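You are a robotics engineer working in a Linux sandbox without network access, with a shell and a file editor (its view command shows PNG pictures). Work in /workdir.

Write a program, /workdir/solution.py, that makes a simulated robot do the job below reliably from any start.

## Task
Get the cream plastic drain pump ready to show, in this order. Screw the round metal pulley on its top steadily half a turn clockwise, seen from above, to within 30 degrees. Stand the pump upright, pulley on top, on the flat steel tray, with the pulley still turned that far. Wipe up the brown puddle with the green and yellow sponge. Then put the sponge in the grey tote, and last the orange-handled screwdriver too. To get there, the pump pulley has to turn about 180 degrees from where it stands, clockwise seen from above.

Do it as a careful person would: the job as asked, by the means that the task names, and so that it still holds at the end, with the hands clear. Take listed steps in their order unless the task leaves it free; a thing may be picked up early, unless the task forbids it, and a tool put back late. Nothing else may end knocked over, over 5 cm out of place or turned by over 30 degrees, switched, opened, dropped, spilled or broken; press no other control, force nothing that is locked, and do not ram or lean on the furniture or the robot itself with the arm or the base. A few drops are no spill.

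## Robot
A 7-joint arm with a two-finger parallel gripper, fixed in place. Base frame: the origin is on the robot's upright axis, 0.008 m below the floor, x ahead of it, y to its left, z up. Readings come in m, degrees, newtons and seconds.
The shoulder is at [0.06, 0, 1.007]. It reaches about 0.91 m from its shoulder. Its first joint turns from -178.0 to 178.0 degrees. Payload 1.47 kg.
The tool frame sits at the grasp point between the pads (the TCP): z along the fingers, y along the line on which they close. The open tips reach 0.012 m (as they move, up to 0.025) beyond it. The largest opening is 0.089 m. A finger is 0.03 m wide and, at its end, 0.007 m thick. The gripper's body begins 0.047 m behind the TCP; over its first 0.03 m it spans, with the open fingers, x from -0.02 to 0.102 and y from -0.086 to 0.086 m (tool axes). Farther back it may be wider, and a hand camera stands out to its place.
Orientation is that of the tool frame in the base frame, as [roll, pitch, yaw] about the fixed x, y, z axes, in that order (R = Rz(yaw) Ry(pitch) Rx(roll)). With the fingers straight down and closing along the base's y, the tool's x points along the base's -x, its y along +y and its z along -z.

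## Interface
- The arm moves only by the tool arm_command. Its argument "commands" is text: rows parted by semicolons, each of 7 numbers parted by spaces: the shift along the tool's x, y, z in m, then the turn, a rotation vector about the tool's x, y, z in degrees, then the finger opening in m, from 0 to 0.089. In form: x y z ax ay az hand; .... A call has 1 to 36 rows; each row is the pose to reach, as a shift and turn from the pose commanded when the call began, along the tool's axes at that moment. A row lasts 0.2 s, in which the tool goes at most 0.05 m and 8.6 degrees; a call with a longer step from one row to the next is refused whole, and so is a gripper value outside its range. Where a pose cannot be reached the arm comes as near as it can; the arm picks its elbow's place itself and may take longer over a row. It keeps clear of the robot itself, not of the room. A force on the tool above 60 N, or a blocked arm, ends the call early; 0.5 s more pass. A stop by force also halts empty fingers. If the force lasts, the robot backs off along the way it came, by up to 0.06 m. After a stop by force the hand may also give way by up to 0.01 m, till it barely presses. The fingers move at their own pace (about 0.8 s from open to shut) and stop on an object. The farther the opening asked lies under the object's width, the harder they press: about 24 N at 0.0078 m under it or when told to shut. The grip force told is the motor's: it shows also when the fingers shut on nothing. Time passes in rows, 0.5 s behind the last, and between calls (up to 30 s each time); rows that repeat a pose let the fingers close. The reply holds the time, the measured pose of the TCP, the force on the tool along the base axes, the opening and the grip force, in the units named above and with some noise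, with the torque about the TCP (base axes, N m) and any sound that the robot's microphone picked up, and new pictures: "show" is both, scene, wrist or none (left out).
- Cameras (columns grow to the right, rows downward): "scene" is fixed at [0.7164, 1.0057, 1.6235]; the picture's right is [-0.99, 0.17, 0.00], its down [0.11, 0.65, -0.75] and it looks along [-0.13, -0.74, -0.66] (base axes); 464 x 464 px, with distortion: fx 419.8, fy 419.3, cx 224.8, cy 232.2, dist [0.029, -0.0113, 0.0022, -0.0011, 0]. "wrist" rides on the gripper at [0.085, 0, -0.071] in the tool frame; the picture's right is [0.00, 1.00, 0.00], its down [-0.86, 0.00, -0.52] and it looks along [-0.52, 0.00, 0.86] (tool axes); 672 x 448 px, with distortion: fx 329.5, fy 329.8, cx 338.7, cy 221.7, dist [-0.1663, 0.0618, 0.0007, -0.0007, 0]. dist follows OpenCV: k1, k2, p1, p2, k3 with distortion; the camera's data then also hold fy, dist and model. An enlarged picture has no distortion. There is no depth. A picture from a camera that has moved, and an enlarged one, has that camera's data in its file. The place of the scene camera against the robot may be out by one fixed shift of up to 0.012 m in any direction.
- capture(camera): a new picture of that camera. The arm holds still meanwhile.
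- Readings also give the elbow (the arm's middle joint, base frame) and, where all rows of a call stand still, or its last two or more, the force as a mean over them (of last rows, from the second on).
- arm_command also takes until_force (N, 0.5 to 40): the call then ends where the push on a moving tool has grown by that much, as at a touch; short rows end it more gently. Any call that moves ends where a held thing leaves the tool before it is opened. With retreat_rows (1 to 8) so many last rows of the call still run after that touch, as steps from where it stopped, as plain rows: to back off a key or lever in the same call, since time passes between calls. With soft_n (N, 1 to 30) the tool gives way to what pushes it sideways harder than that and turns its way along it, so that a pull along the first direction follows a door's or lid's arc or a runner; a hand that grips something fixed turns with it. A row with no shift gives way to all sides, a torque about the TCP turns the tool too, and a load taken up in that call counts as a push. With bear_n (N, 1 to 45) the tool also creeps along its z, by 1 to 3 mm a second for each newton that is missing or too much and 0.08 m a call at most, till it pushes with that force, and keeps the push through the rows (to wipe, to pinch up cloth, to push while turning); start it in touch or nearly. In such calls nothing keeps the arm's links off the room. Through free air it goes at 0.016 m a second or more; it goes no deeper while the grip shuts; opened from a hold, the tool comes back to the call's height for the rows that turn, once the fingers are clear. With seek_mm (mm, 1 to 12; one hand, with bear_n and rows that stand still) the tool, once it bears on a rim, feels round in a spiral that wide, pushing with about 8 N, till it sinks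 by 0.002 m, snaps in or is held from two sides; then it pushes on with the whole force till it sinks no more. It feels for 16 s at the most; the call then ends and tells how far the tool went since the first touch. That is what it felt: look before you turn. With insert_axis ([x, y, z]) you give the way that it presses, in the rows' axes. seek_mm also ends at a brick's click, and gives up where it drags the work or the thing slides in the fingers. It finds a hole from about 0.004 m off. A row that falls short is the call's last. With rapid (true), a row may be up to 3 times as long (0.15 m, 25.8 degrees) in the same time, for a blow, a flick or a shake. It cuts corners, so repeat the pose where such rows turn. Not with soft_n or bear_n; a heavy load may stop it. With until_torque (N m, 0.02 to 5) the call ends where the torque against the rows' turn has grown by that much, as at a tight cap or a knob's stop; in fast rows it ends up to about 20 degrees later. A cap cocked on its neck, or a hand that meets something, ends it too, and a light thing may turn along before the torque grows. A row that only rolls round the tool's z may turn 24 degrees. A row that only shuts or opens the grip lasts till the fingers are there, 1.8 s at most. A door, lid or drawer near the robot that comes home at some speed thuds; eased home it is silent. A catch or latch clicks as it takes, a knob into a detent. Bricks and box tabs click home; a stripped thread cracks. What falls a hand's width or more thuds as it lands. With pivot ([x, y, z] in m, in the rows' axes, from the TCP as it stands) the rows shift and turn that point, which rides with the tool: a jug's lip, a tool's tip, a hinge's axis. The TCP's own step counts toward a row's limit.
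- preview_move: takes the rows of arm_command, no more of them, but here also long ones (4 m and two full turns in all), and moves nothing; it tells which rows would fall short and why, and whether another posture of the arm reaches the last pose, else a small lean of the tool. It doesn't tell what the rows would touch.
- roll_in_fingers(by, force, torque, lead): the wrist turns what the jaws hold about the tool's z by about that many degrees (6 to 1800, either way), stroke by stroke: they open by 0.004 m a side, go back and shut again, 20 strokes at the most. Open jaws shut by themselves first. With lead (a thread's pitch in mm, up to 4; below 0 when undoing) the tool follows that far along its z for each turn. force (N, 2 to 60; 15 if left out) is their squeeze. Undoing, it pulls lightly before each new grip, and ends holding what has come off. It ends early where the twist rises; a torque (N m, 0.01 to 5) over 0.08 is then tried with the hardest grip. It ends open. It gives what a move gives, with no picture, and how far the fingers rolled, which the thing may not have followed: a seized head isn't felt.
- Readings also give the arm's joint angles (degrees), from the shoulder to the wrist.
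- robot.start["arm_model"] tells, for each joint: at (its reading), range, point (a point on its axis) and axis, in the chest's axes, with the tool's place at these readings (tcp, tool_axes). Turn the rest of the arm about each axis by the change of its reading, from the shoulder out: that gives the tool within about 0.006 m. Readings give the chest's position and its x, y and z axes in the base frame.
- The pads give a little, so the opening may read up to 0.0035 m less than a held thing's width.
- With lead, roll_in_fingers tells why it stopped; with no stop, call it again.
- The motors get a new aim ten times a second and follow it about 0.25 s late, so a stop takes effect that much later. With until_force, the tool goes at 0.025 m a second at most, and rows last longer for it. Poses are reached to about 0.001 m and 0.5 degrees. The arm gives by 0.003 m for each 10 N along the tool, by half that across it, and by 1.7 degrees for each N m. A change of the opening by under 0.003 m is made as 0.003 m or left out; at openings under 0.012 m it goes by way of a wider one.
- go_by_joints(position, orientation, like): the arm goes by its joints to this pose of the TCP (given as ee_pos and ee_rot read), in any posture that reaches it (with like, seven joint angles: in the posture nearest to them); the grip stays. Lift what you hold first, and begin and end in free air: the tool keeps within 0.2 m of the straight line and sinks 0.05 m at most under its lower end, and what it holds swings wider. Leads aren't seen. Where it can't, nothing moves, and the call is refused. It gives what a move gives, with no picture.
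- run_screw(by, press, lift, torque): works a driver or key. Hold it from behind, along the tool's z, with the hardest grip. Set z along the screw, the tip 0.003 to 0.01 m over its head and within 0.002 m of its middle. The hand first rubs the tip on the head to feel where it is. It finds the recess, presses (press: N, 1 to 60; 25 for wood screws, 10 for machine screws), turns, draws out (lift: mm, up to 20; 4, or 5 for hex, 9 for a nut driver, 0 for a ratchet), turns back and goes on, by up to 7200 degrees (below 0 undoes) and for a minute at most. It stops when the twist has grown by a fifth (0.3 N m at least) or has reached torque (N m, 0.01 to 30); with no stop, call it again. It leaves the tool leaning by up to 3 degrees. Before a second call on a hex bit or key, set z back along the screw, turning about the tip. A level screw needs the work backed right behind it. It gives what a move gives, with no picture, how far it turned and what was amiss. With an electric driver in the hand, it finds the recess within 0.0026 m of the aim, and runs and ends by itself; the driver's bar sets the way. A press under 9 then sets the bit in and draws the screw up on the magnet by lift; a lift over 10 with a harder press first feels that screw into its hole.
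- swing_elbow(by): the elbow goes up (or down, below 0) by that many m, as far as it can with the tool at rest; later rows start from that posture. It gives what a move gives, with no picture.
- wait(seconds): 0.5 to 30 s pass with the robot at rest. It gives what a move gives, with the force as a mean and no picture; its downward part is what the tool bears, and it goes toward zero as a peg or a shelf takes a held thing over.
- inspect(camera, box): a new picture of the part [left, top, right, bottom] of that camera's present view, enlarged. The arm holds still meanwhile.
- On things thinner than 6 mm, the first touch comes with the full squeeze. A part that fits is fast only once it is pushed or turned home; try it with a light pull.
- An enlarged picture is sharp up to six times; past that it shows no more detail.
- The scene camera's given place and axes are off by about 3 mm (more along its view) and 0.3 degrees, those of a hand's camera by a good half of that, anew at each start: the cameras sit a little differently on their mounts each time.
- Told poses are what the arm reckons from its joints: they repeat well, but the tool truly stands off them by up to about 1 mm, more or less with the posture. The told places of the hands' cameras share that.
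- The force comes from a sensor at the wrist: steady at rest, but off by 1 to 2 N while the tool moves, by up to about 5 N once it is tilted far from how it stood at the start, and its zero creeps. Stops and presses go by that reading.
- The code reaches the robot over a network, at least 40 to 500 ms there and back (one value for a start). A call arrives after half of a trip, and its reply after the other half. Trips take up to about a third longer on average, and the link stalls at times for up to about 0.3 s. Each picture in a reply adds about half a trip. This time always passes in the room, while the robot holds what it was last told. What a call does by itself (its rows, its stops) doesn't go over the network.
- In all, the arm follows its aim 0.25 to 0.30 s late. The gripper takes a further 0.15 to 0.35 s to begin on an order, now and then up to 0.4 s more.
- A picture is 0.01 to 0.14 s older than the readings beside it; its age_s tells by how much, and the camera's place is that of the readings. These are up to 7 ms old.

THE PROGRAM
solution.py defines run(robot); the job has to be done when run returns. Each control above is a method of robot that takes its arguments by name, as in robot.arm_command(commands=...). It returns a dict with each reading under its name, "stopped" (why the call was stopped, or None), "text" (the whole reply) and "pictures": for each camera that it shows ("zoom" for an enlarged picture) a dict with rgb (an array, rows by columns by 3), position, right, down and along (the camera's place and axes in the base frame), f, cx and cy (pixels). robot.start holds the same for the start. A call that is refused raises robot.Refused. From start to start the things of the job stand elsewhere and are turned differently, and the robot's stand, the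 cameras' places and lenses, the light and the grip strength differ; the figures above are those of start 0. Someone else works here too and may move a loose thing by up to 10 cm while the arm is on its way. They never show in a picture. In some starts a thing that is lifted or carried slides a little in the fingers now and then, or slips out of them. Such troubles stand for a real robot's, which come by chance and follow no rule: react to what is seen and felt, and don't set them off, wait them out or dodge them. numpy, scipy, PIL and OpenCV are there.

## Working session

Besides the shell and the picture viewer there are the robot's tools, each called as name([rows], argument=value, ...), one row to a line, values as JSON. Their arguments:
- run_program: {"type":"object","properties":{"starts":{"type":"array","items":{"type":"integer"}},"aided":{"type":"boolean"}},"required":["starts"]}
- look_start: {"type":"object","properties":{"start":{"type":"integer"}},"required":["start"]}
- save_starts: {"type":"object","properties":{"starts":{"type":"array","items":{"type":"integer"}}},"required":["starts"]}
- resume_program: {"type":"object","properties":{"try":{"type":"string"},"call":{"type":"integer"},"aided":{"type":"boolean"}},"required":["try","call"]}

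Start 0 reads:
clock: 0.0
ee_pos: [0.3915, 0.0142, 1.2283]
ee_rot: [-180.0, 0.0, -179.9]
contact_force: [0.0, 0.0, 0.0]
wrist_torque: [0.0, 0.0, 0.0]
width: 0.0887
finger_force: 0.0
joint angles: [-95.4, -48.0, 42.7, 88.6, 37.6, 124.3, 139.7]
elbow: [0.1131, 0.188, 1.2318]
chest position: [-0.0, -0.0001, 1.0071]
chest axes: [[1.0, 0.0004, 0.0], [-0.0004, 1.0, 0.0], [0.0, 0.0, 1.0]]
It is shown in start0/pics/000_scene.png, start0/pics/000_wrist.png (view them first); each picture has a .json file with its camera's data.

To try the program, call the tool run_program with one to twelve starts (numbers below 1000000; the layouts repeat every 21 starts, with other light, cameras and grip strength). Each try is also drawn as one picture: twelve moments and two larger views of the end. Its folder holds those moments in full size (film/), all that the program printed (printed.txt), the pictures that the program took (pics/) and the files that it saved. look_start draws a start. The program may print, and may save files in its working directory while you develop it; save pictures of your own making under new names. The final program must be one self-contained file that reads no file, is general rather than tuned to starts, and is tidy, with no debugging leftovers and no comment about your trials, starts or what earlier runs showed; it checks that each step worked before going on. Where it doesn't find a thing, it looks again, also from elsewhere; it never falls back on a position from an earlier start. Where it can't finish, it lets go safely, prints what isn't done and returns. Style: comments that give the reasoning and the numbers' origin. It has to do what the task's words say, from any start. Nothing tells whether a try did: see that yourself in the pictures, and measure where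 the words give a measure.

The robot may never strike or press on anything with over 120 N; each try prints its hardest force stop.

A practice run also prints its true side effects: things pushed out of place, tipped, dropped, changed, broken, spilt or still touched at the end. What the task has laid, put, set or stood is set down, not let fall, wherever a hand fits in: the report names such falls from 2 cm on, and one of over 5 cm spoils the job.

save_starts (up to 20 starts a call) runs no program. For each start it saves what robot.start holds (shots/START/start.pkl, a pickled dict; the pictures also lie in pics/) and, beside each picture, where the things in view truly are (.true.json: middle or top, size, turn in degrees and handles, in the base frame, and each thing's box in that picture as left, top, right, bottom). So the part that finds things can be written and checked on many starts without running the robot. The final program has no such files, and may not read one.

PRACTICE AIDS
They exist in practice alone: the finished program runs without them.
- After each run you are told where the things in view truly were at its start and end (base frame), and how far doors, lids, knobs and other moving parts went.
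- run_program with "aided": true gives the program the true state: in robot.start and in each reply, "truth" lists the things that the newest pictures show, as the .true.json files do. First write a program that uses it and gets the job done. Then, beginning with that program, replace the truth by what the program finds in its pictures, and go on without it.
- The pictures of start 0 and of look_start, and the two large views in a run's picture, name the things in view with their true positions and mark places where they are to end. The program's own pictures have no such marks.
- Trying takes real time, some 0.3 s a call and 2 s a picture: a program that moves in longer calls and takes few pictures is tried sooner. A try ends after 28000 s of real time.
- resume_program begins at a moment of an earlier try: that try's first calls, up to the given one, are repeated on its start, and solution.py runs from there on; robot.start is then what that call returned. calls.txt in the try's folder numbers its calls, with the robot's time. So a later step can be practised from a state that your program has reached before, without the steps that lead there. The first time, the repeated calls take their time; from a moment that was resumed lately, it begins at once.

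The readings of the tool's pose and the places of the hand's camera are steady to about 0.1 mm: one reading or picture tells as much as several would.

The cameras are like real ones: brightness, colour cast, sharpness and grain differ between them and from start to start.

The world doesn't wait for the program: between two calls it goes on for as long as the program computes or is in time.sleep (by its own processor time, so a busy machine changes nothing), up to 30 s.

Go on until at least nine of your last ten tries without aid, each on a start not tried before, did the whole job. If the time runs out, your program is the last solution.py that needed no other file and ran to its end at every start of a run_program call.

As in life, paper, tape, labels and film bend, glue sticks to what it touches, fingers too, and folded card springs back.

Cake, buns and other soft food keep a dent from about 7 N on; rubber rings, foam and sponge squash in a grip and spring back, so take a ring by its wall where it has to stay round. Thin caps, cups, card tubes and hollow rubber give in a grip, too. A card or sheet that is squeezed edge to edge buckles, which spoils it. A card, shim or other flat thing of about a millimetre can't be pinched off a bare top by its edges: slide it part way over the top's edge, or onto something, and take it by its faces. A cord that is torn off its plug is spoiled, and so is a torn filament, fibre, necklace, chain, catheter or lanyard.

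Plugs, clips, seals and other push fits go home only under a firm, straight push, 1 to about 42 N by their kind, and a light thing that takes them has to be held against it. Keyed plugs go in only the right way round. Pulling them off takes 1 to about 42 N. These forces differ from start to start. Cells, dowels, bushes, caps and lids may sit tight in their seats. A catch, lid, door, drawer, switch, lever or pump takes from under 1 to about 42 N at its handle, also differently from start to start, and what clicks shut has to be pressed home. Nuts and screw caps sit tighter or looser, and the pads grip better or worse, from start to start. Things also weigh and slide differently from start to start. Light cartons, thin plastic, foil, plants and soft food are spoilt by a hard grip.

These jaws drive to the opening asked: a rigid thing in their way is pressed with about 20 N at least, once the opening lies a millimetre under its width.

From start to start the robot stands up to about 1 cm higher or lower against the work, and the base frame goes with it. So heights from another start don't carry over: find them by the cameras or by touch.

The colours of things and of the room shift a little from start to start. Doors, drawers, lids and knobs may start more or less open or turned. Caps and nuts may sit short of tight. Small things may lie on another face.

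```bash
cd /workdir; ls -laR . | head -50; cat start0/pics/*.json; nproc; free -g; python3 -c "import cv2, scipy, numpy; print(cv2.__version__, scipy.__version__, numpy.__version__)"; pip list 2>/dev/null
```

```text
.:
total 16
drwxr-xr-x  4 agent agent 4096 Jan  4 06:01 .
drwxr-xr-x 22 root  root  4096 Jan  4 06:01 ..
drwxr-xr-x  2 agent agent 4096 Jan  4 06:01 pics
drwxr-xr-x  3 agent agent 4096 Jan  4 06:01 start0

./pics:
total 8
drwxr-xr-x 2 agent agent 4096 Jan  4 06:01 .
drwxr-xr-x 4 agent agent 4096 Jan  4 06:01 ..

./start0:
total 12
drwxr-xr-x 3 agent agent 4096 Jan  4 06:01 .
drwxr-xr-x 4 agent agent 4096 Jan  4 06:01 ..
drwxr-xr-x 2 agent agent 4096 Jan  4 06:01 pics

./start0/pics:
total 924
drwxr-xr-x 2 agent agent   4096 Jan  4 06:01 .
drwxr-xr-x 3 agent agent   4096 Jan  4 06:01 ..
-rw-r--r-- 1 agent agent    273 Jan  1  1970 000_scene.json
-rw-r--r-- 1 agent agent 444537 Jan  1  1970 000_scene.png
-rw-r--r-- 1 agent agent    276 Jan  1  1970 000_wrist.json
-rw-r--r-- 1 agent agent 483220 Jan  1  1970 000_wrist.png
{"position": [0.7164, 1.0057, 1.6235], "right": [-0.9855, 0.1698, 0.0], "down": [0.1121, 0.6504, -0.7513], "along": [-0.1276, -0.7403, -0.66], "f": 419.8, "cx": 224.8, "cy": 232.2, "fy": 419.3, "dist": [0.029, -0.0113, 0.0022, -0.0011, 0], "model": "radial", "age_s": 0.11}{"position": [0.3062, 0.0135, 1.2998], "right": [-0.0004, 1.0, -0.0006], "down": [0.8555, 0.0007, 0.5177], "along": [0.5177, -0.0002, -0.8555], "f": 329.5, "cx": 338.7, "cy": 221.7, "fy": 329.8, "dist": [-0.1663, 0.0618, 0.0007, -0.0007, 0], "model": "radial", "age_s": 0.039}2
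               total        used        free      shared  buff/cache   available
Mem:               3           0           3           0           0           3
Swap:              0           0           0
4.12.0 1.16.1 2.3.5
```

View /workdir/start0/pics/000_scene.png

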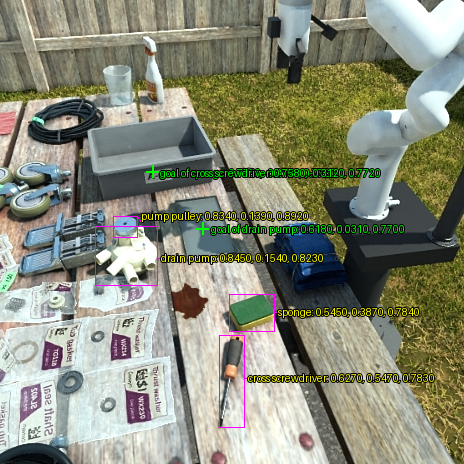

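View /workdir/start0/pics/000_wrist.png

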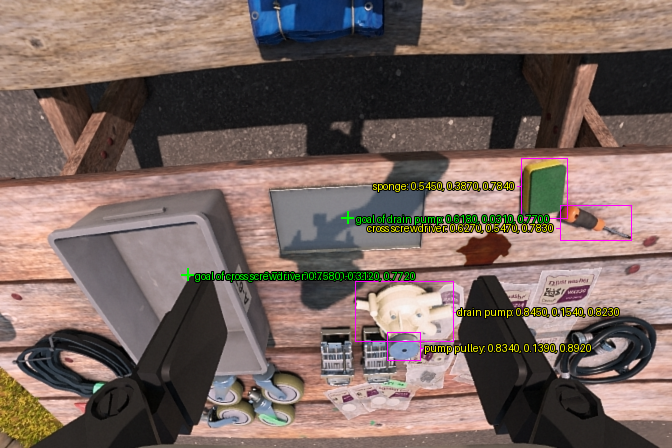

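save_starts(starts=[0,1,2,3,4,5,6,7,8,9,10,11,12,13,14,15,16,17,18,19])

```text
shots/0: start.pkl, pics/000_scene.true.json, pics/000_wrist.true.json
shots/1: start.pkl, pics/000_scene.true.json, pics/000_wrist.true.json
shots/2: start.pkl, pics/000_scene.true.json, pics/000_wrist.true.json
shots/3: start.pkl, pics/000_scene.true.json, pics/000_wrist.true.json
shots/4: start.pkl, pics/000_scene.true.json, pics/000_wrist.true.json
shots/5: start.pkl, pics/000_scene.true.json, pics/000_wrist.true.json
shots/6: start.pkl, pics/000_scene.true.json, pics/000_wrist.true.json
shots/7: start.pkl, pics/000_scene.true.json, pics/000_wrist.true.json
shots/8: start.pkl, pics/000_scene.true.json, pics/000_wrist.true.json
shots/9: start.pkl, pics/000_scene.true.json, pics/000_wrist.true.json
shots/10: start.pkl, pics/000_scene.true.json, pics/000_wrist.true.json
shots/11: start.pkl, pics/000_scene.true.json, pics/000_wrist.true.json
shots/12: start.pkl, pics/000_scene.true.json, pics/000_wrist.true.json
shots/13: start.pkl, pics/000_scene.true.json, pics/000_wrist.true.json
shots/14: start.pkl, pics/000_scene.true.json, pics/000_wrist.true.json
shots/15: start.pkl, pics/000_scene.true.json, pics/000_wrist.true.json
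shots/16: start.pkl, pics/000_scene.true.json, pics/000_wrist.true.json
shots/17: start.pkl, pics/000_scene.true.json, pics/000_wrist.true.json
shots/18: start.pkl, pics/000_scene.true.json, pics/000_wrist.true.json
shots/19: start.pkl, pics/000_scene.true.json, pics/000_wrist.true.json
```

```bash
cd /workdir; ls -R shots | head -30; ls pics | head
```

```text
shots:
0
1
10
11
12
13
14
15
16
17
18
19
2
3
4
5
6
7
8
9

shots/0:
pics
start.pkl

shots/0/pics:
000_scene.json
000_scene.png
000_scene.true.json
```

save_starts(starts=[20,21,22,23,24,25,26,27,28,29,30,31,32,33,34,35,36,37,38,39])

```text
shots/20: start.pkl, pics/000_scene.true.json, pics/000_wrist.true.json
shots/21: start.pkl, pics/000_scene.true.json, pics/000_wrist.true.json
shots/22: start.pkl, pics/000_scene.true.json, pics/000_wrist.true.json
shots/23: start.pkl, pics/000_scene.true.json, pics/000_wrist.true.json
shots/24: start.pkl, pics/000_scene.true.json, pics/000_wrist.true.json
shots/25: start.pkl, pics/000_scene.true.json, pics/000_wrist.true.json
shots/26: start.pkl, pics/000_scene.true.json, pics/000_wrist.true.json
shots/27: start.pkl, pics/000_scene.true.json, pics/000_wrist.true.json
shots/28: start.pkl, pics/000_scene.true.json, pics/000_wrist.true.json
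shots/29: start.pkl, pics/000_scene.true.json, pics/000_wrist.true.json
shots/30: start.pkl, pics/000_scene.true.json, pics/000_wrist.true.json
shots/31: start.pkl, pics/000_scene.true.json, pics/000_wrist.true.json
shots/32: start.pkl, pics/000_scene.true.json, pics/000_wrist.true.json
shots/33: start.pkl, pics/000_scene.true.json, pics/000_wrist.true.json
shots/34: start.pkl, pics/000_scene.true.json, pics/000_wrist.true.json
shots/35: start.pkl, pics/000_scene.true.json, pics/000_wrist.true.json
shots/36: start.pkl, pics/000_scene.true.json, pics/000_wrist.true.json
shots/37: start.pkl, pics/000_scene.true.json, pics/000_wrist.true.json
shots/38: start.pkl, pics/000_scene.true.json, pics/000_wrist.true.json
shots/39: start.pkl, pics/000_scene.true.json, pics/000_wrist.true.json
```

```bash
cd /workdir; cat shots/0/pics/*.true.json; echo; python3 -c "
import pickle
d=pickle.load(open('shots/0/start.pkl','rb'))
for k,v in d.items():
    if k=='pictures':
        for c,p in v.items(): print(c,{a:(b if a!='rgb' else b.shape) for a,b in p.items()})
    else: print(k,repr(v))
"
```

```text
{"time_s": 0.0, "things": [{"name": "pump pulley", "centre": [0.834, 0.139, 0.892], "handles": [[0.834, 0.139, 0.894]], "moves": "turns", "axis": [0.0, 0.0, 1.0], "pivot": [0.834, 0.139, 0.768], "now": 0.0, "shut_open": [0.0, 360.0], "box": [113, 216, 137, 237]}, {"name": "drain pump", "centre": [0.845, 0.154, 0.823], "size": [0.212, 0.164, 0.11], "yaw": 93.0, "tilt": 0, "foot_top_z": [0.768, 0.878], "box": [95, 226, 157, 285]}, {"name": "steel tray inside", "top": [0.618, 0.031, 0.77], "size": [0.136, 0.276], "yaw": -177.0}, {"name": "sponge", "centre": [0.545, 0.387, 0.784], "corners": [[0.494, 0.405, 0.771], [0.509, 0.347, 0.785], [0.596, 0.369, 0.797], [0.581, 0.427, 0.785]], "top_z":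 0.799, "box": [229, 294, 274, 331]}, {"name": "sale box", "top": [0.758, -0.312, 0.772], "size": [0.365, 0.265], "yaw": -172.0}, {"name": "cross screwdriver", "centre": [0.627, 0.547, 0.783], "size": [0.204, 0.034, 0.031], "yaw": 70.0, "tilt": 0, "foot_top_z": [0.768, 0.798], "handles": [[0.608, 0.494, 0.782]], "box": [219, 335, 244, 427]}]}{"time_s": 0.0, "things": [{"name": "pump pulley", "centre": [0.834, 0.139, 0.892], "handles": [[0.834, 0.139, 0.894]], "moves": "turns", "axis": [0.0, 0.0, 1.0], "pivot": [0.834, 0.139, 0.768], "now": 0.0, "shut_open": [0.0, 360.0], "box": [387, 332, 420, 360]}, {"name": "drain pump", "centre": [0.845, 0.154, 0.823], "size": [0.212, 0.164, 0.11], "yaw": 93.0, "tilt": 0, "foot_top_z": [0.768, 0.878], "box": [355, 281, 453, 341]}, {"name": "steel tray inside", "top": [0.618, 0.031, 0.77], "size": [0.136, 0.276], "yaw": -177.0}, {"name": "sponge", "centre": [0.545, 0.387, 0.784], "corners": [[0.494, 0.405, 0.771], [0.509, 0.347, 0.785], [0.596, 0.369, 0.797], [0.581, 0.427, 0.785]], "top_z": 0.799, "box": [521, 158, 567, 218]}, {"name": "sale box", "top": [0.758, -0.312, 0.772], "size": [0.365, 0.265], "yaw": -172.0}, {"name": "cross screwdriver", "centre": [0.627, 0.547, 0.783], "size": [0.204, 0.034, 0.031], "yaw": 70.0, "tilt": 0, "foot_top_z": [0.768, 0.798], "handles": [[0.608, 0.494, 0.782]], "box": [560, 205, 631, 240]}]}
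stopped None
text 'clock: 0.0\nee_pos: [0.3915, 0.0142, 1.2283]\nee_rot: [-180.0, 0.0, -179.9]\ncontact_force: [0.0, 0.0, 0.0]\nwrist_torque: [0.0, 0.0, 0.0]\nwidth: 0.0887\nfinger_force: 0.0\njoint angles: [-95.4, -48.0, 42.7, 88.6, 37.6, 124.3, 139.7]\nelbow: [0.1131, 0.188, 1.2318]\nchest position: [-0.0, -0.0001, 1.0071]\nchest axes: [[1.0, 0.0004, 0.0], [-0.0004, 1.0, 0.0], [0.0, 0.0, 1.0]]'
clock 0.0
ee_pos [0.3915, 0.0142, 1.2283]
ee_rot [-180.0, 0.0, -179.9]
contact_force [0.0, 0.0, 0.0]
wrist_torque [0.0, 0.0, 0.0]
width 0.0887
finger_force 0.0
joint angles [-95.4, -48.0, 42.7, 88.6, 37.6, 124.3, 139.7]
elbow [0.1131, 0.188, 1.2318]
chest position [-0.0, -0.0001, 1.0071]
chest axes [[1.0, 0.0004, 0.0], [-0.0004, 1.0, 0.0], [0.0, 0.0, 1.0]]
scene {'position': array([0.7164, 1.0057, 1.6235]), 'right': array([-0.9855,  0.1698,  0.    ]), 'down': array([ 0.1121,  0.6504, -0.7513]), 'along': array([-0.1276, -0.7403, -0.66  ]), 'f': 419.8, 'cx': 224.8, 'cy': 232.2, 'fy': 419.3, 'dist': array([ 0.029 , -0.0113,  0.0022, -0.0011,  0.    ]), 'model': 'radial', 'age_s': 0.11, 'rgb': (464, 464, 3)}
wrist {'position': array([0.3062, 0.0135, 1.2998]), 'right': array([-4.e-04,  1.e+00, -6.e-04]), 'down': array([8.555e-01, 7.000e-04, 5.177e-01]), 'along': array([ 5.177e-01, -2.000e-04, -8.555e-01]), 'f': 329.5, 'cx': 338.7, 'cy': 221.7, 'fy': 329.8, 'dist': array([-0.1663,  0.0618,  0.0007, -0.0007,  0.    ]), 'model': 'radial', 'age_s': 0.039, 'rgb': (448, 672, 3)}
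arm_model {'at': [-95.4, -48.02, 42.68, 88.59, 37.59, 124.26, 139.65], 'range': [[-175.0, 175.0], [-116.0, 118.0], [-175.0, 175.0], [-3.0, 181.0], [-175.0, 175.0], [-95.0, 178.0], [-175.0, 175.0]], 'point': [[0.06, 0.0, 0.0], [0.06, 0.0, 0.0], [0.0805, 0.2168, 0.196], [0.1135, 0.1878, 0.2247], [0.3335, 0.0629, 0.4682], [0.3335, 0.0629, 0.4682], [0.3915, 0.0138, 0.3712]], 'axis': [[0.0, 0.0, 1.0], [0.9956, -0.0941, 0.0], [0.07, 0.7401, 0.6689], [0.7746, 0.3822, -0.5039], [0.6301, -0.535, 0.5628], [0.647, 0.7625, 0.0004], [0.0002, 0.0004, -1.0]], 'slides': [False, False, False, False, False, False, False], 'tcp': [0.3915, 0.0139, 0.2214], 'tool_axes': [[-1.0, -0.0005, -0.0002], [-0.0005, 1.0, 0.0004], [0.0002, 0.0004, -1.0]]}
```

```bash
cd /workdir; mkdir -p dev view; cat > dev/mont.py <<'E'
import pickle,sys,cv2,numpy as np
def load(s): return pickle.load(open(f'/workdir/shots/{s}/start.pkl','rb'))
def mont(ims,cols,fn):
    h=max(i.shape[0] for i in ims); w=max(i.shape[1] for i in ims)
    rows=(len(ims)+cols-1)//cols
    M=np.zeros((rows*h,cols*w,3),np.uint8)
    for k,i in enumerate(ims):
        if i.ndim==2: i=np.dstack([i]*3)
        M[k//cols*h:k//cols*h+i.shape[0],k%cols*w:k%cols*w+i.shape[1]]=i
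    cv2.imwrite(fn,M[...,::-1])
if __name__=='__main__':
    for name,cam,rng,cols in [('s0','scene',range(0,12),4),('s1','scene',range(12,24),4),('w0','wrist',range(0,9),3),('w1','wrist',range(9,21),3)]:
        ims=[]
        for s in rng:
            im=load(s)['pictures'][cam]['rgb'].copy(); cv2.putText(im,str(s),(5,25),0,0.9,(255,0,0),2); ims.append(im)
        mont(ims,cols,f'/workdir/view/{name}.png')
E
python3 dev/mont.py
python3 - <<'E'
import json,pickle,numpy as np
for s in range(40):
    d=pickle.load(open(f'/workdir/shots/{s}/start.pkl','rb'))
    T={}
    for c in ('scene','wrist'):
        for t in json.load(open(f'/workdir/shots/{s}/pics/000_{c}.true.json'))['things']: T[t['name']]=t
    print(s,d['ee_pos'],d['ee_rot'],d['chest position'],d['pictures']['scene']['position'])
    for n,t in T.items():
        if s<21: print('    ',n,t.get('centre',t.get('top')),t.get('size',''),t.get('yaw',''),t.get('now',''),t.get('foot_top_z',t.get('top_z','')))
E
```

```text
0 [0.3915, 0.0142, 1.2283] [-180.0, 0.0, -179.9] [-0.0, -0.0001, 1.0071] [0.7164 1.0057 1.6235]
     pump pulley [0.834, 0.139, 0.892]   0.0 
     drain pump [0.845, 0.154, 0.823] [0.212, 0.164, 0.11] 93.0  [0.768, 0.878]
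     steel tray inside [0.618, 0.031, 0.77] [0.136, 0.276] -177.0  
     sponge [0.545, 0.387, 0.784]    0.799
     sale box [0.758, -0.312, 0.772] [0.365, 0.265] -172.0  
     cross screwdriver [0.627, 0.547, 0.783] [0.204, 0.034, 0.031] 70.0  [0.768, 0.798]
1 [0.3291, 0.4196, 1.1311] [180.0, 0.0, 179.9] [-0.0, 0.0001, 1.0069] [0.3459 0.9109 1.7476]
     pump pulley [0.853, 0.153, 0.879]   0.0 
     drain pump [0.864, 0.168, 0.809] [0.212, 0.164, 0.11] 94.0  [0.754, 0.864]
     steel tray inside [0.664, 0.046, 0.756] [0.136, 0.276] 1.0  
     sponge [0.552, 0.294, 0.771]    0.786
     sale box [0.77, -0.322, 0.758] [0.365, 0.265] -20.0  
     cross screwdriver [0.561, 0.593, 0.77] [0.204, 0.034, 0.031] 73.0  [0.754, 0.785]
2 [0.2985, 0.1168, 1.1889] [-180.0, 0.0, -179.9] [0.0001, -0.0001, 1.007] [0.2207 1.1127 1.7403]
     pump pulley [0.89, 0.069, 0.876]   0.0 
     drain pump [0.903, 0.081, 0.806] [0.212, 0.164, 0.11] 83.0  [0.751, 0.861]
     steel tray inside [0.647, -0.072, 0.753] [0.136, 0.276] 10.0  
     sponge [0.656, 0.232, 0.768]    0.783
     sale box [0.7, -0.496, 0.755] [0.365, 0.265] 86.0  
     cross screwdriver [0.666, 0.401, 0.767] [0.204, 0.034, 0.031] 91.0  [0.751, 0.782]
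3 [0.2725, -0.281, 1.2324] [-180.0, 0.0, 179.9] [0.0001, 0.0, 1.0071] [1.0541 0.1859 1.7504]
     pump pulley [0.765, -0.45, 0.881]   0.0 
     drain pump [0.784, -0.447, 0.811] [0.212, 0.164, 0.11] 50.0  [0.756, 0.866]
     steel tray inside [0.57, -0.33, 0.758] [0.136, 0.276] -17.0  
     sponge [0.721, -0.123, 0.773]    0.788
     sale box [0.286, -0.7, 0.76] [0.365, 0.265] 60.0  
     cross screwdriver [0.871, -0.017, 0.772] [0.204, 0.034, 0.031] -4.0  [0.756, 0.787]
4 [0.3269, 0.2479, 1.1514] [180.0, 0.0, 179.9] [-0.0, -0.0, 1.0068] [-0.3465  0.9401  1.5656]
     pump pulley [0.599, 0.63, 0.883]   0.0 
     drain pump [0.599, 0.649, 0.813] [0.212, 0.164, 0.11] 130.0  [0.758, 0.868]
     steel tray inside [0.47, 0.423, 0.76] [0.136, 0.276] 34.0  
     sponge [0.29, 0.581, 0.775]    0.79
     sale box [0.84, 0.29, 0.762] [0.365, 0.265] -140.0  
     cross screwdriver [0.132, 0.791, 0.774] [0.204, 0.034, 0.031] -99.0  [0.758, 0.789]
5 [0.3912, 0.2476, 1.193] [179.9, 0.0, -180.0] [-0.0001, 0.0001, 1.0071] [1.117  0.702  1.5761]
     pump pulley [0.877, -0.011, 0.891]   0.0 
     drain pump [0.891, 0.002, 0.821] [0.212, 0.164, 0.11] 86.0  [0.766, 0.876]
     steel tray inside [0.698, -0.069, 0.768] [0.136, 0.276] 171.0  
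     sponge [0.611, 0.158, 0.782]    0.798
     sale box [0.69, -0.455, 0.77] [0.365, 0.265] 153.0  
     cross screwdriver [0.632, 0.352, 0.781] [0.204, 0.034, 0.031] -118.0  [0.766, 0.797]
6 [0.3034, 0.104, 1.2101] [179.9, 0.1, 180.0] [-0.0001, -0.0002, 1.0069] [0.5404 0.8024 1.8209]
     pump pulley [0.862, 0.144, 0.876]   0.0 
     drain pump [0.873, 0.16, 0.807] [0.212, 0.164, 0.11] 94.0  [0.752, 0.862]
     steel tray inside [0.603, 0.021, 0.754] [0.136, 0.276] 7.0  
     sponge [0.601, 0.261, 0.768]    0.783
     sale box [0.843, -0.386, 0.756] [0.365, 0.265] -179.0  
     cross screwdriver [0.659, 0.533, 0.767] [0.204, 0.034, 0.031] -32.0  [0.752, 0.782]
7 [0.3417, 0.3572, 1.1658] [179.9, -0.1, -179.9] [0.0002, -0.0001, 1.007] [-0.0921  1.0886  1.6871]
     pump pulley [0.549, 0.637, 0.878]   0.0 
     drain pump [0.548, 0.656, 0.809] [0.212, 0.164, 0.11] 133.0  [0.754, 0.864]
     steel tray inside [0.469, 0.457, 0.756] [0.136, 0.276] 37.0  
     sponge [0.255, 0.573, 0.77]    0.785
     sale box [0.836, 0.262, 0.758] [0.365, 0.265] 47.0  
     cross screwdriver [0.128, 0.806, 0.769] [0.204, 0.034, 0.031] 27.0  [0.754, 0.784]
     steel tray [0.469, 0.457, 0.759] [0.14, 0.28, 0.011] 37.0  [0.754, 0.765]
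8 [0.0947, 0.3798, 1.2048] [180.0, 0.0, -179.9] [0.0001, -0.0001, 1.0072] [-0.408   0.8203  1.9055]
     pump pulley [0.652, 0.578, 0.887]   0.0 
     drain pump [0.653, 0.597, 0.818] [0.212, 0.164, 0.11] 129.0  [0.763, 0.873]
     steel tray inside [0.539, 0.364, 0.765] [0.136, 0.276] -141.0  
     sponge [0.354, 0.572, 0.779]    0.795
     sale box [0.834, 0.051, 0.767] [0.365, 0.265] -36.0  
     cross screwdriver [0.261, 0.705, 0.778] [0.204, 0.034, 0.031] 12.0  [0.763, 0.794]
9 [0.3613, 0.2892, 1.2089] [-180.0, 0.0, -180.0] [0.0, 0.0003, 1.007] [0.6598 0.6989 1.7203]
     pump pulley [0.843, 0.012, 0.882]   0.0 
     drain pump [0.856, 0.025, 0.813] [0.212, 0.164, 0.11] 85.0  [0.758, 0.868]
     steel tray inside [0.614, -0.066, 0.76] [0.136, 0.276] 175.0  
     sponge [0.606, 0.183, 0.774]    0.79
     sale box [0.739, -0.435, 0.762] [0.365, 0.265] -13.0  
     cross screwdriver [0.627, 0.389, 0.773] [0.204, 0.034, 0.031] -174.0  [0.758, 0.789]
10 [0.4501, -0.1089, 1.1967] [180.0, 0.0, -180.0] [0.0001, -0.0, 1.0068] [0.5951 0.8428 1.6589]
     pump pulley [0.857, 0.05, 0.878]   0.0 
     drain pump [0.869, 0.064, 0.808] [0.212, 0.164, 0.11] 88.0  [0.753, 0.863]
     steel tray inside [0.632, -0.039, 0.755] [0.136, 0.276] 178.0  
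     sponge [0.573, 0.198, 0.77]    0.785
     sale box [0.713, -0.442, 0.757] [0.365, 0.265] -93.0  
     cross screwdriver [0.65, 0.469, 0.769] [0.204, 0.034, 0.031] 130.0  [0.753, 0.784]
11 [0.1593, -0.4345, 1.1958] [-180.0, 0.0, -179.9] [0.0001, -0.0, 1.007] [0.4403 0.2506 1.755 ]
     pump pulley [0.678, -0.538, 0.881]   0.0 
     drain pump [0.696, -0.535, 0.811] [0.212, 0.164, 0.11] 48.0  [0.756, 0.866]
     steel tray inside [0.449, -0.461, 0.758] [0.136, 0.276] 138.0  
     sponge [0.702, -0.167, 0.773]    0.788
     sale box [0.376, -0.826, 0.76] [0.365, 0.265] 138.0  
     cross screwdriver [0.764, -0.093, 0.772] [0.204, 0.034, 0.031] -28.0  [0.756, 0.787]
12 [0.3062, 0.3153, 1.2355] [-179.9, -0.1, 180.0] [0.0001, -0.0001, 1.0071] [0.4436 0.7847 1.7231]
     pump pulley [0.842, 0.099, 0.889]   0.0 
     drain pump [0.854, 0.114, 0.82] [0.212, 0.164, 0.11] 91.0  [0.765, 0.875]
     steel tray inside [0.622, -0.001, 0.767] [0.136, 0.276] -179.0  
     sponge [0.566, 0.276, 0.781]    0.796
     sale box [0.663, -0.44, 0.769] [0.365, 0.265] 95.0  
     cross screwdriver [0.591, 0.468, 0.78] [0.204, 0.034, 0.031] -66.0  [0.765, 0.795]
13 [0.0885, -0.346, 1.2087] [-180.0, 0.0, -180.0] [0.0001, 0.0, 1.0069] [0.8892 0.6929 1.8927]
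     pump pulley [0.701, -0.523, 0.875]   0.0 
     drain pump [0.719, -0.523, 0.805] [0.212, 0.164, 0.11] 42.0  [0.75, 0.86]
     steel tray inside [0.481, -0.422, 0.752] [0.136, 0.276] 132.0  
     sponge [0.676, -0.201, 0.766]    0.782
     sale box [0.273, -0.77, 0.754] [0.365, 0.265] 119.0  
     cross screwdriver [0.846, -0.094, 0.765] [0.204, 0.034, 0.031] -151.0  [0.75, 0.781]
14 [-0.0369, 0.3897, 1.215] [-179.9, 0.0, -179.9] [0.0001, 0.0001, 1.0069] [-0.2204  0.5571  1.8616]
     pump pulley [0.557, 0.682, 0.886]   0.0 
     drain pump [0.553, 0.7, 0.817] [0.212, 0.164, 0.11] 142.0  [0.762, 0.872]
     steel tray inside [0.494, 0.448, 0.764] [0.136, 0.276] -128.0  
     sponge [0.295, 0.568, 0.778]    0.794
     sale box [0.862, 0.398, 0.766] [0.365, 0.265] -128.0  
     cross screwdriver [0.091, 0.777, 0.777] [0.204, 0.034, 0.031] 41.0  [0.762, 0.793]
15 [0.4179, 0.2749, 1.1525] [-180.0, 0.0, 180.0] [0.0, 0.0001, 1.0071] [1.0257 0.8145 1.6949]
     pump pulley [0.886, 0.09, 0.882]   0.0 
     drain pump [0.899, 0.103, 0.813] [0.212, 0.164, 0.11] 86.0  [0.758, 0.868]
     steel tray inside [0.658, 0.009, 0.76] [0.136, 0.276] 176.0  
     sponge [0.646, 0.269, 0.774]    0.79
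     cross screwdriver [0.662, 0.484, 0.773] [0.204, 0.034, 0.031] 50.0  [0.758, 0.789]
16 [0.2202, 0.3477, 1.1682] [180.0, 0.0, 180.0] [-0.0001, 0.0002, 1.0069] [0.0151 0.8168 1.536 ]
     pump pulley [0.839, 0.225, 0.877]   0.0 
     drain pump [0.849, 0.24, 0.808] [0.212, 0.164, 0.11] 97.0  [0.753, 0.863]
     steel tray inside [0.658, 0.154, 0.755] [0.136, 0.276] 8.0  
     sponge [0.532, 0.338, 0.769]    0.784
     sale box [0.877, -0.249, 0.757] [0.365, 0.265] -78.0  
     cross screwdriver [0.542, 0.502, 0.768] [0.204, 0.034, 0.031] -131.0  [0.753, 0.783]
17 [-0.0394, 0.461, 1.1658] [-179.9, 0.0, -179.9] [-0.0, 0.0002, 1.0072] [-0.1389  1.2187  1.4939]
     pump pulley [0.563, 0.665, 0.883]   0.0 
     drain pump [0.563, 0.684, 0.813] [0.212, 0.164, 0.11] 130.0  [0.758, 0.868]
     steel tray inside [0.439, 0.454, 0.76] [0.136, 0.276] -120.0  
     sponge [0.248, 0.625, 0.775]    0.79
     cross screwdriver [0.151, 0.829, 0.774] [0.204, 0.034, 0.031] -154.0  [0.758, 0.789]
18 [0.3181, 0.0389, 1.1878] [180.0, 0.0, -179.9] [0.0001, -0.0001, 1.0069] [0.774  0.6322 1.6593]
     pump pulley [0.765, -0.463, 0.884]   0.0 
     drain pump [0.784, -0.461, 0.814] [0.212, 0.164, 0.11] 49.0  [0.759, 0.869]
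     steel tray inside [0.54, -0.378, 0.761] [0.136, 0.276] 122.0  
     sponge [0.652, -0.135, 0.776]    0.791
     cross screwdriver [0.927, 0.024, 0.775] [0.204, 0.034, 0.031] -84.0  [0.759, 0.79]
19 [0.2449, 0.3091, 1.1643] [-180.0, 0.0, 180.0] [-0.0002, -0.0001, 1.007] [0.8664 1.0278 1.7763]
     pump pulley [0.813, 0.301, 0.894]   0.0 
     drain pump [0.823, 0.317, 0.824] [0.212, 0.164, 0.11] 97.0  [0.769, 0.879]
     steel tray inside [0.627, 0.182, 0.771] [0.136, 0.276] 171.0  
     sponge [0.51, 0.505, 0.786]    0.801
     cross screwdriver [0.506, 0.704, 0.785] [0.204, 0.034, 0.031] -135.0  [0.769, 0.8]
20 [0.4614, 0.0348, 1.1573] [180.0, 0.0, 179.9] [0.0, -0.0001, 1.007] [0.0743 0.5709 1.855 ]
     pump pulley [0.866, 0.212, 0.882]   0.0 
     drain pump [0.877, 0.227, 0.813] [0.212, 0.164, 0.11] 94.0  [0.758, 0.868]
     steel tray inside [0.651, 0.101, 0.76] [0.136, 0.276] -176.0  
     sponge [0.57, 0.473, 0.774]    0.789
     sale box [0.862, -0.205, 0.762] [0.365, 0.265] -176.0  
     cross screwdriver [0.617, 0.683, 0.773] [0.204, 0.034, 0.031] 38.0  [0.758, 0.788]
     steel tray [0.651, 0.101, 0.763] [0.14, 0.28, 0.011] -176.0  [0.758, 0.769]
21 [0.347, -0.1812, 1.2377] [180.0, 0.0, -180.0] [-0.0001, -0.0002, 1.0069] [0.4874 1.0578 1.5386]
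22 [0.3943, 0.1843, 1.1695] [-180.0, 0.0, 180.0] [-0.0001, 0.0002, 1.0069] [1.3141 0.8401 1.5556]
23 [0.3799, -0.2641, 1.1903] [-180.0, 0.0, -179.9] [0.0001, -0.0001, 1.0069] [1.0696 0.752  1.5736]
24 [0.3916, -0.0087, 1.2093] [-179.9, 0.1, -179.9] [0.0001, 0.0001, 1.0069] [1.0418 0.3994 1.5372]
25 [0.1996, 0.4176, 1.1924] [-180.0, 0.0, 179.9] [-0.0, -0.0001, 1.007] [0.0981 1.1535 1.7802]
26 [0.3914, -0.0012, 1.1483] [-180.0, -0.1, -180.0] [0.0001, 0.0001, 1.0069] [0.3866 0.7354 1.6487]
27 [0.3328, 0.4179, 1.1291] [179.9, 0.0, 180.0] [-0.0002, 0.0, 1.007] [1.7796 1.2084 1.9561]
28 [0.306, 0.0943, 1.1946] [-180.0, 0.0, 179.9] [0.0001, -0.0001, 1.0071] [-0.1963  1.0435  1.6522]
29 [0.3039, 0.1021, 1.2279] [179.9, 0.1, -179.9] [0.0002, 0.0001, 1.0069] [-0.037   0.8769  1.6989]
30 [0.3918, 0.0022, 1.1463] [180.0, 0.0, 179.9] [0.0, -0.0001, 1.0071] [0.7431 0.708  1.7031]
31 [0.3589, 0.2923, 1.2128] [180.0, 0.0, -180.0] [0.0002, 0.0, 1.0068] [0.8807 0.7876 1.6902]
32 [0.3806, 0.033, 1.1454] [180.0, 0.0, -179.9] [0.0002, -0.0002, 1.0068] [ 1.2088 -0.0417  1.6891]
33 [0.3434, 0.2766, 1.2026] [180.0, 0.0, -180.0] [0.0, 0.0002, 1.0069] [0.2841 0.8192 1.5958]
34 [0.4122, -0.0658, 1.1689] [179.9, 0.0, -179.9] [0.0, -0.0, 1.0069] [0.9276 0.3986 2.1398]
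35 [0.3375, 0.3166, 1.1542] [-179.9, -0.1, -180.0] [0.0, -0.0, 1.007] [-0.2719  0.6228  1.7515]
36 [0.4266, 0.1691, 1.1339] [-179.9, 0.0, -179.9] [0.0, 0.0001, 1.0069] [0.9411 0.8802 1.6536]
37 [0.2485, 0.3832, 1.1846] [180.0, 0.1, -180.0] [-0.0001, 0.0001, 1.007] [0.3701 1.2551 1.7765]
38 [0.2596, 0.3831, 1.1622] [180.0, 0.0, -180.0] [0.0001, 0.0001, 1.0071] [-0.1783  1.0666  1.5976]
39 [0.459, 0.0562, 1.1667] [-180.0, 0.0, -180.0] [-0.0, -0.0001, 1.007] [0.6274 0.4445 1.8217]
```

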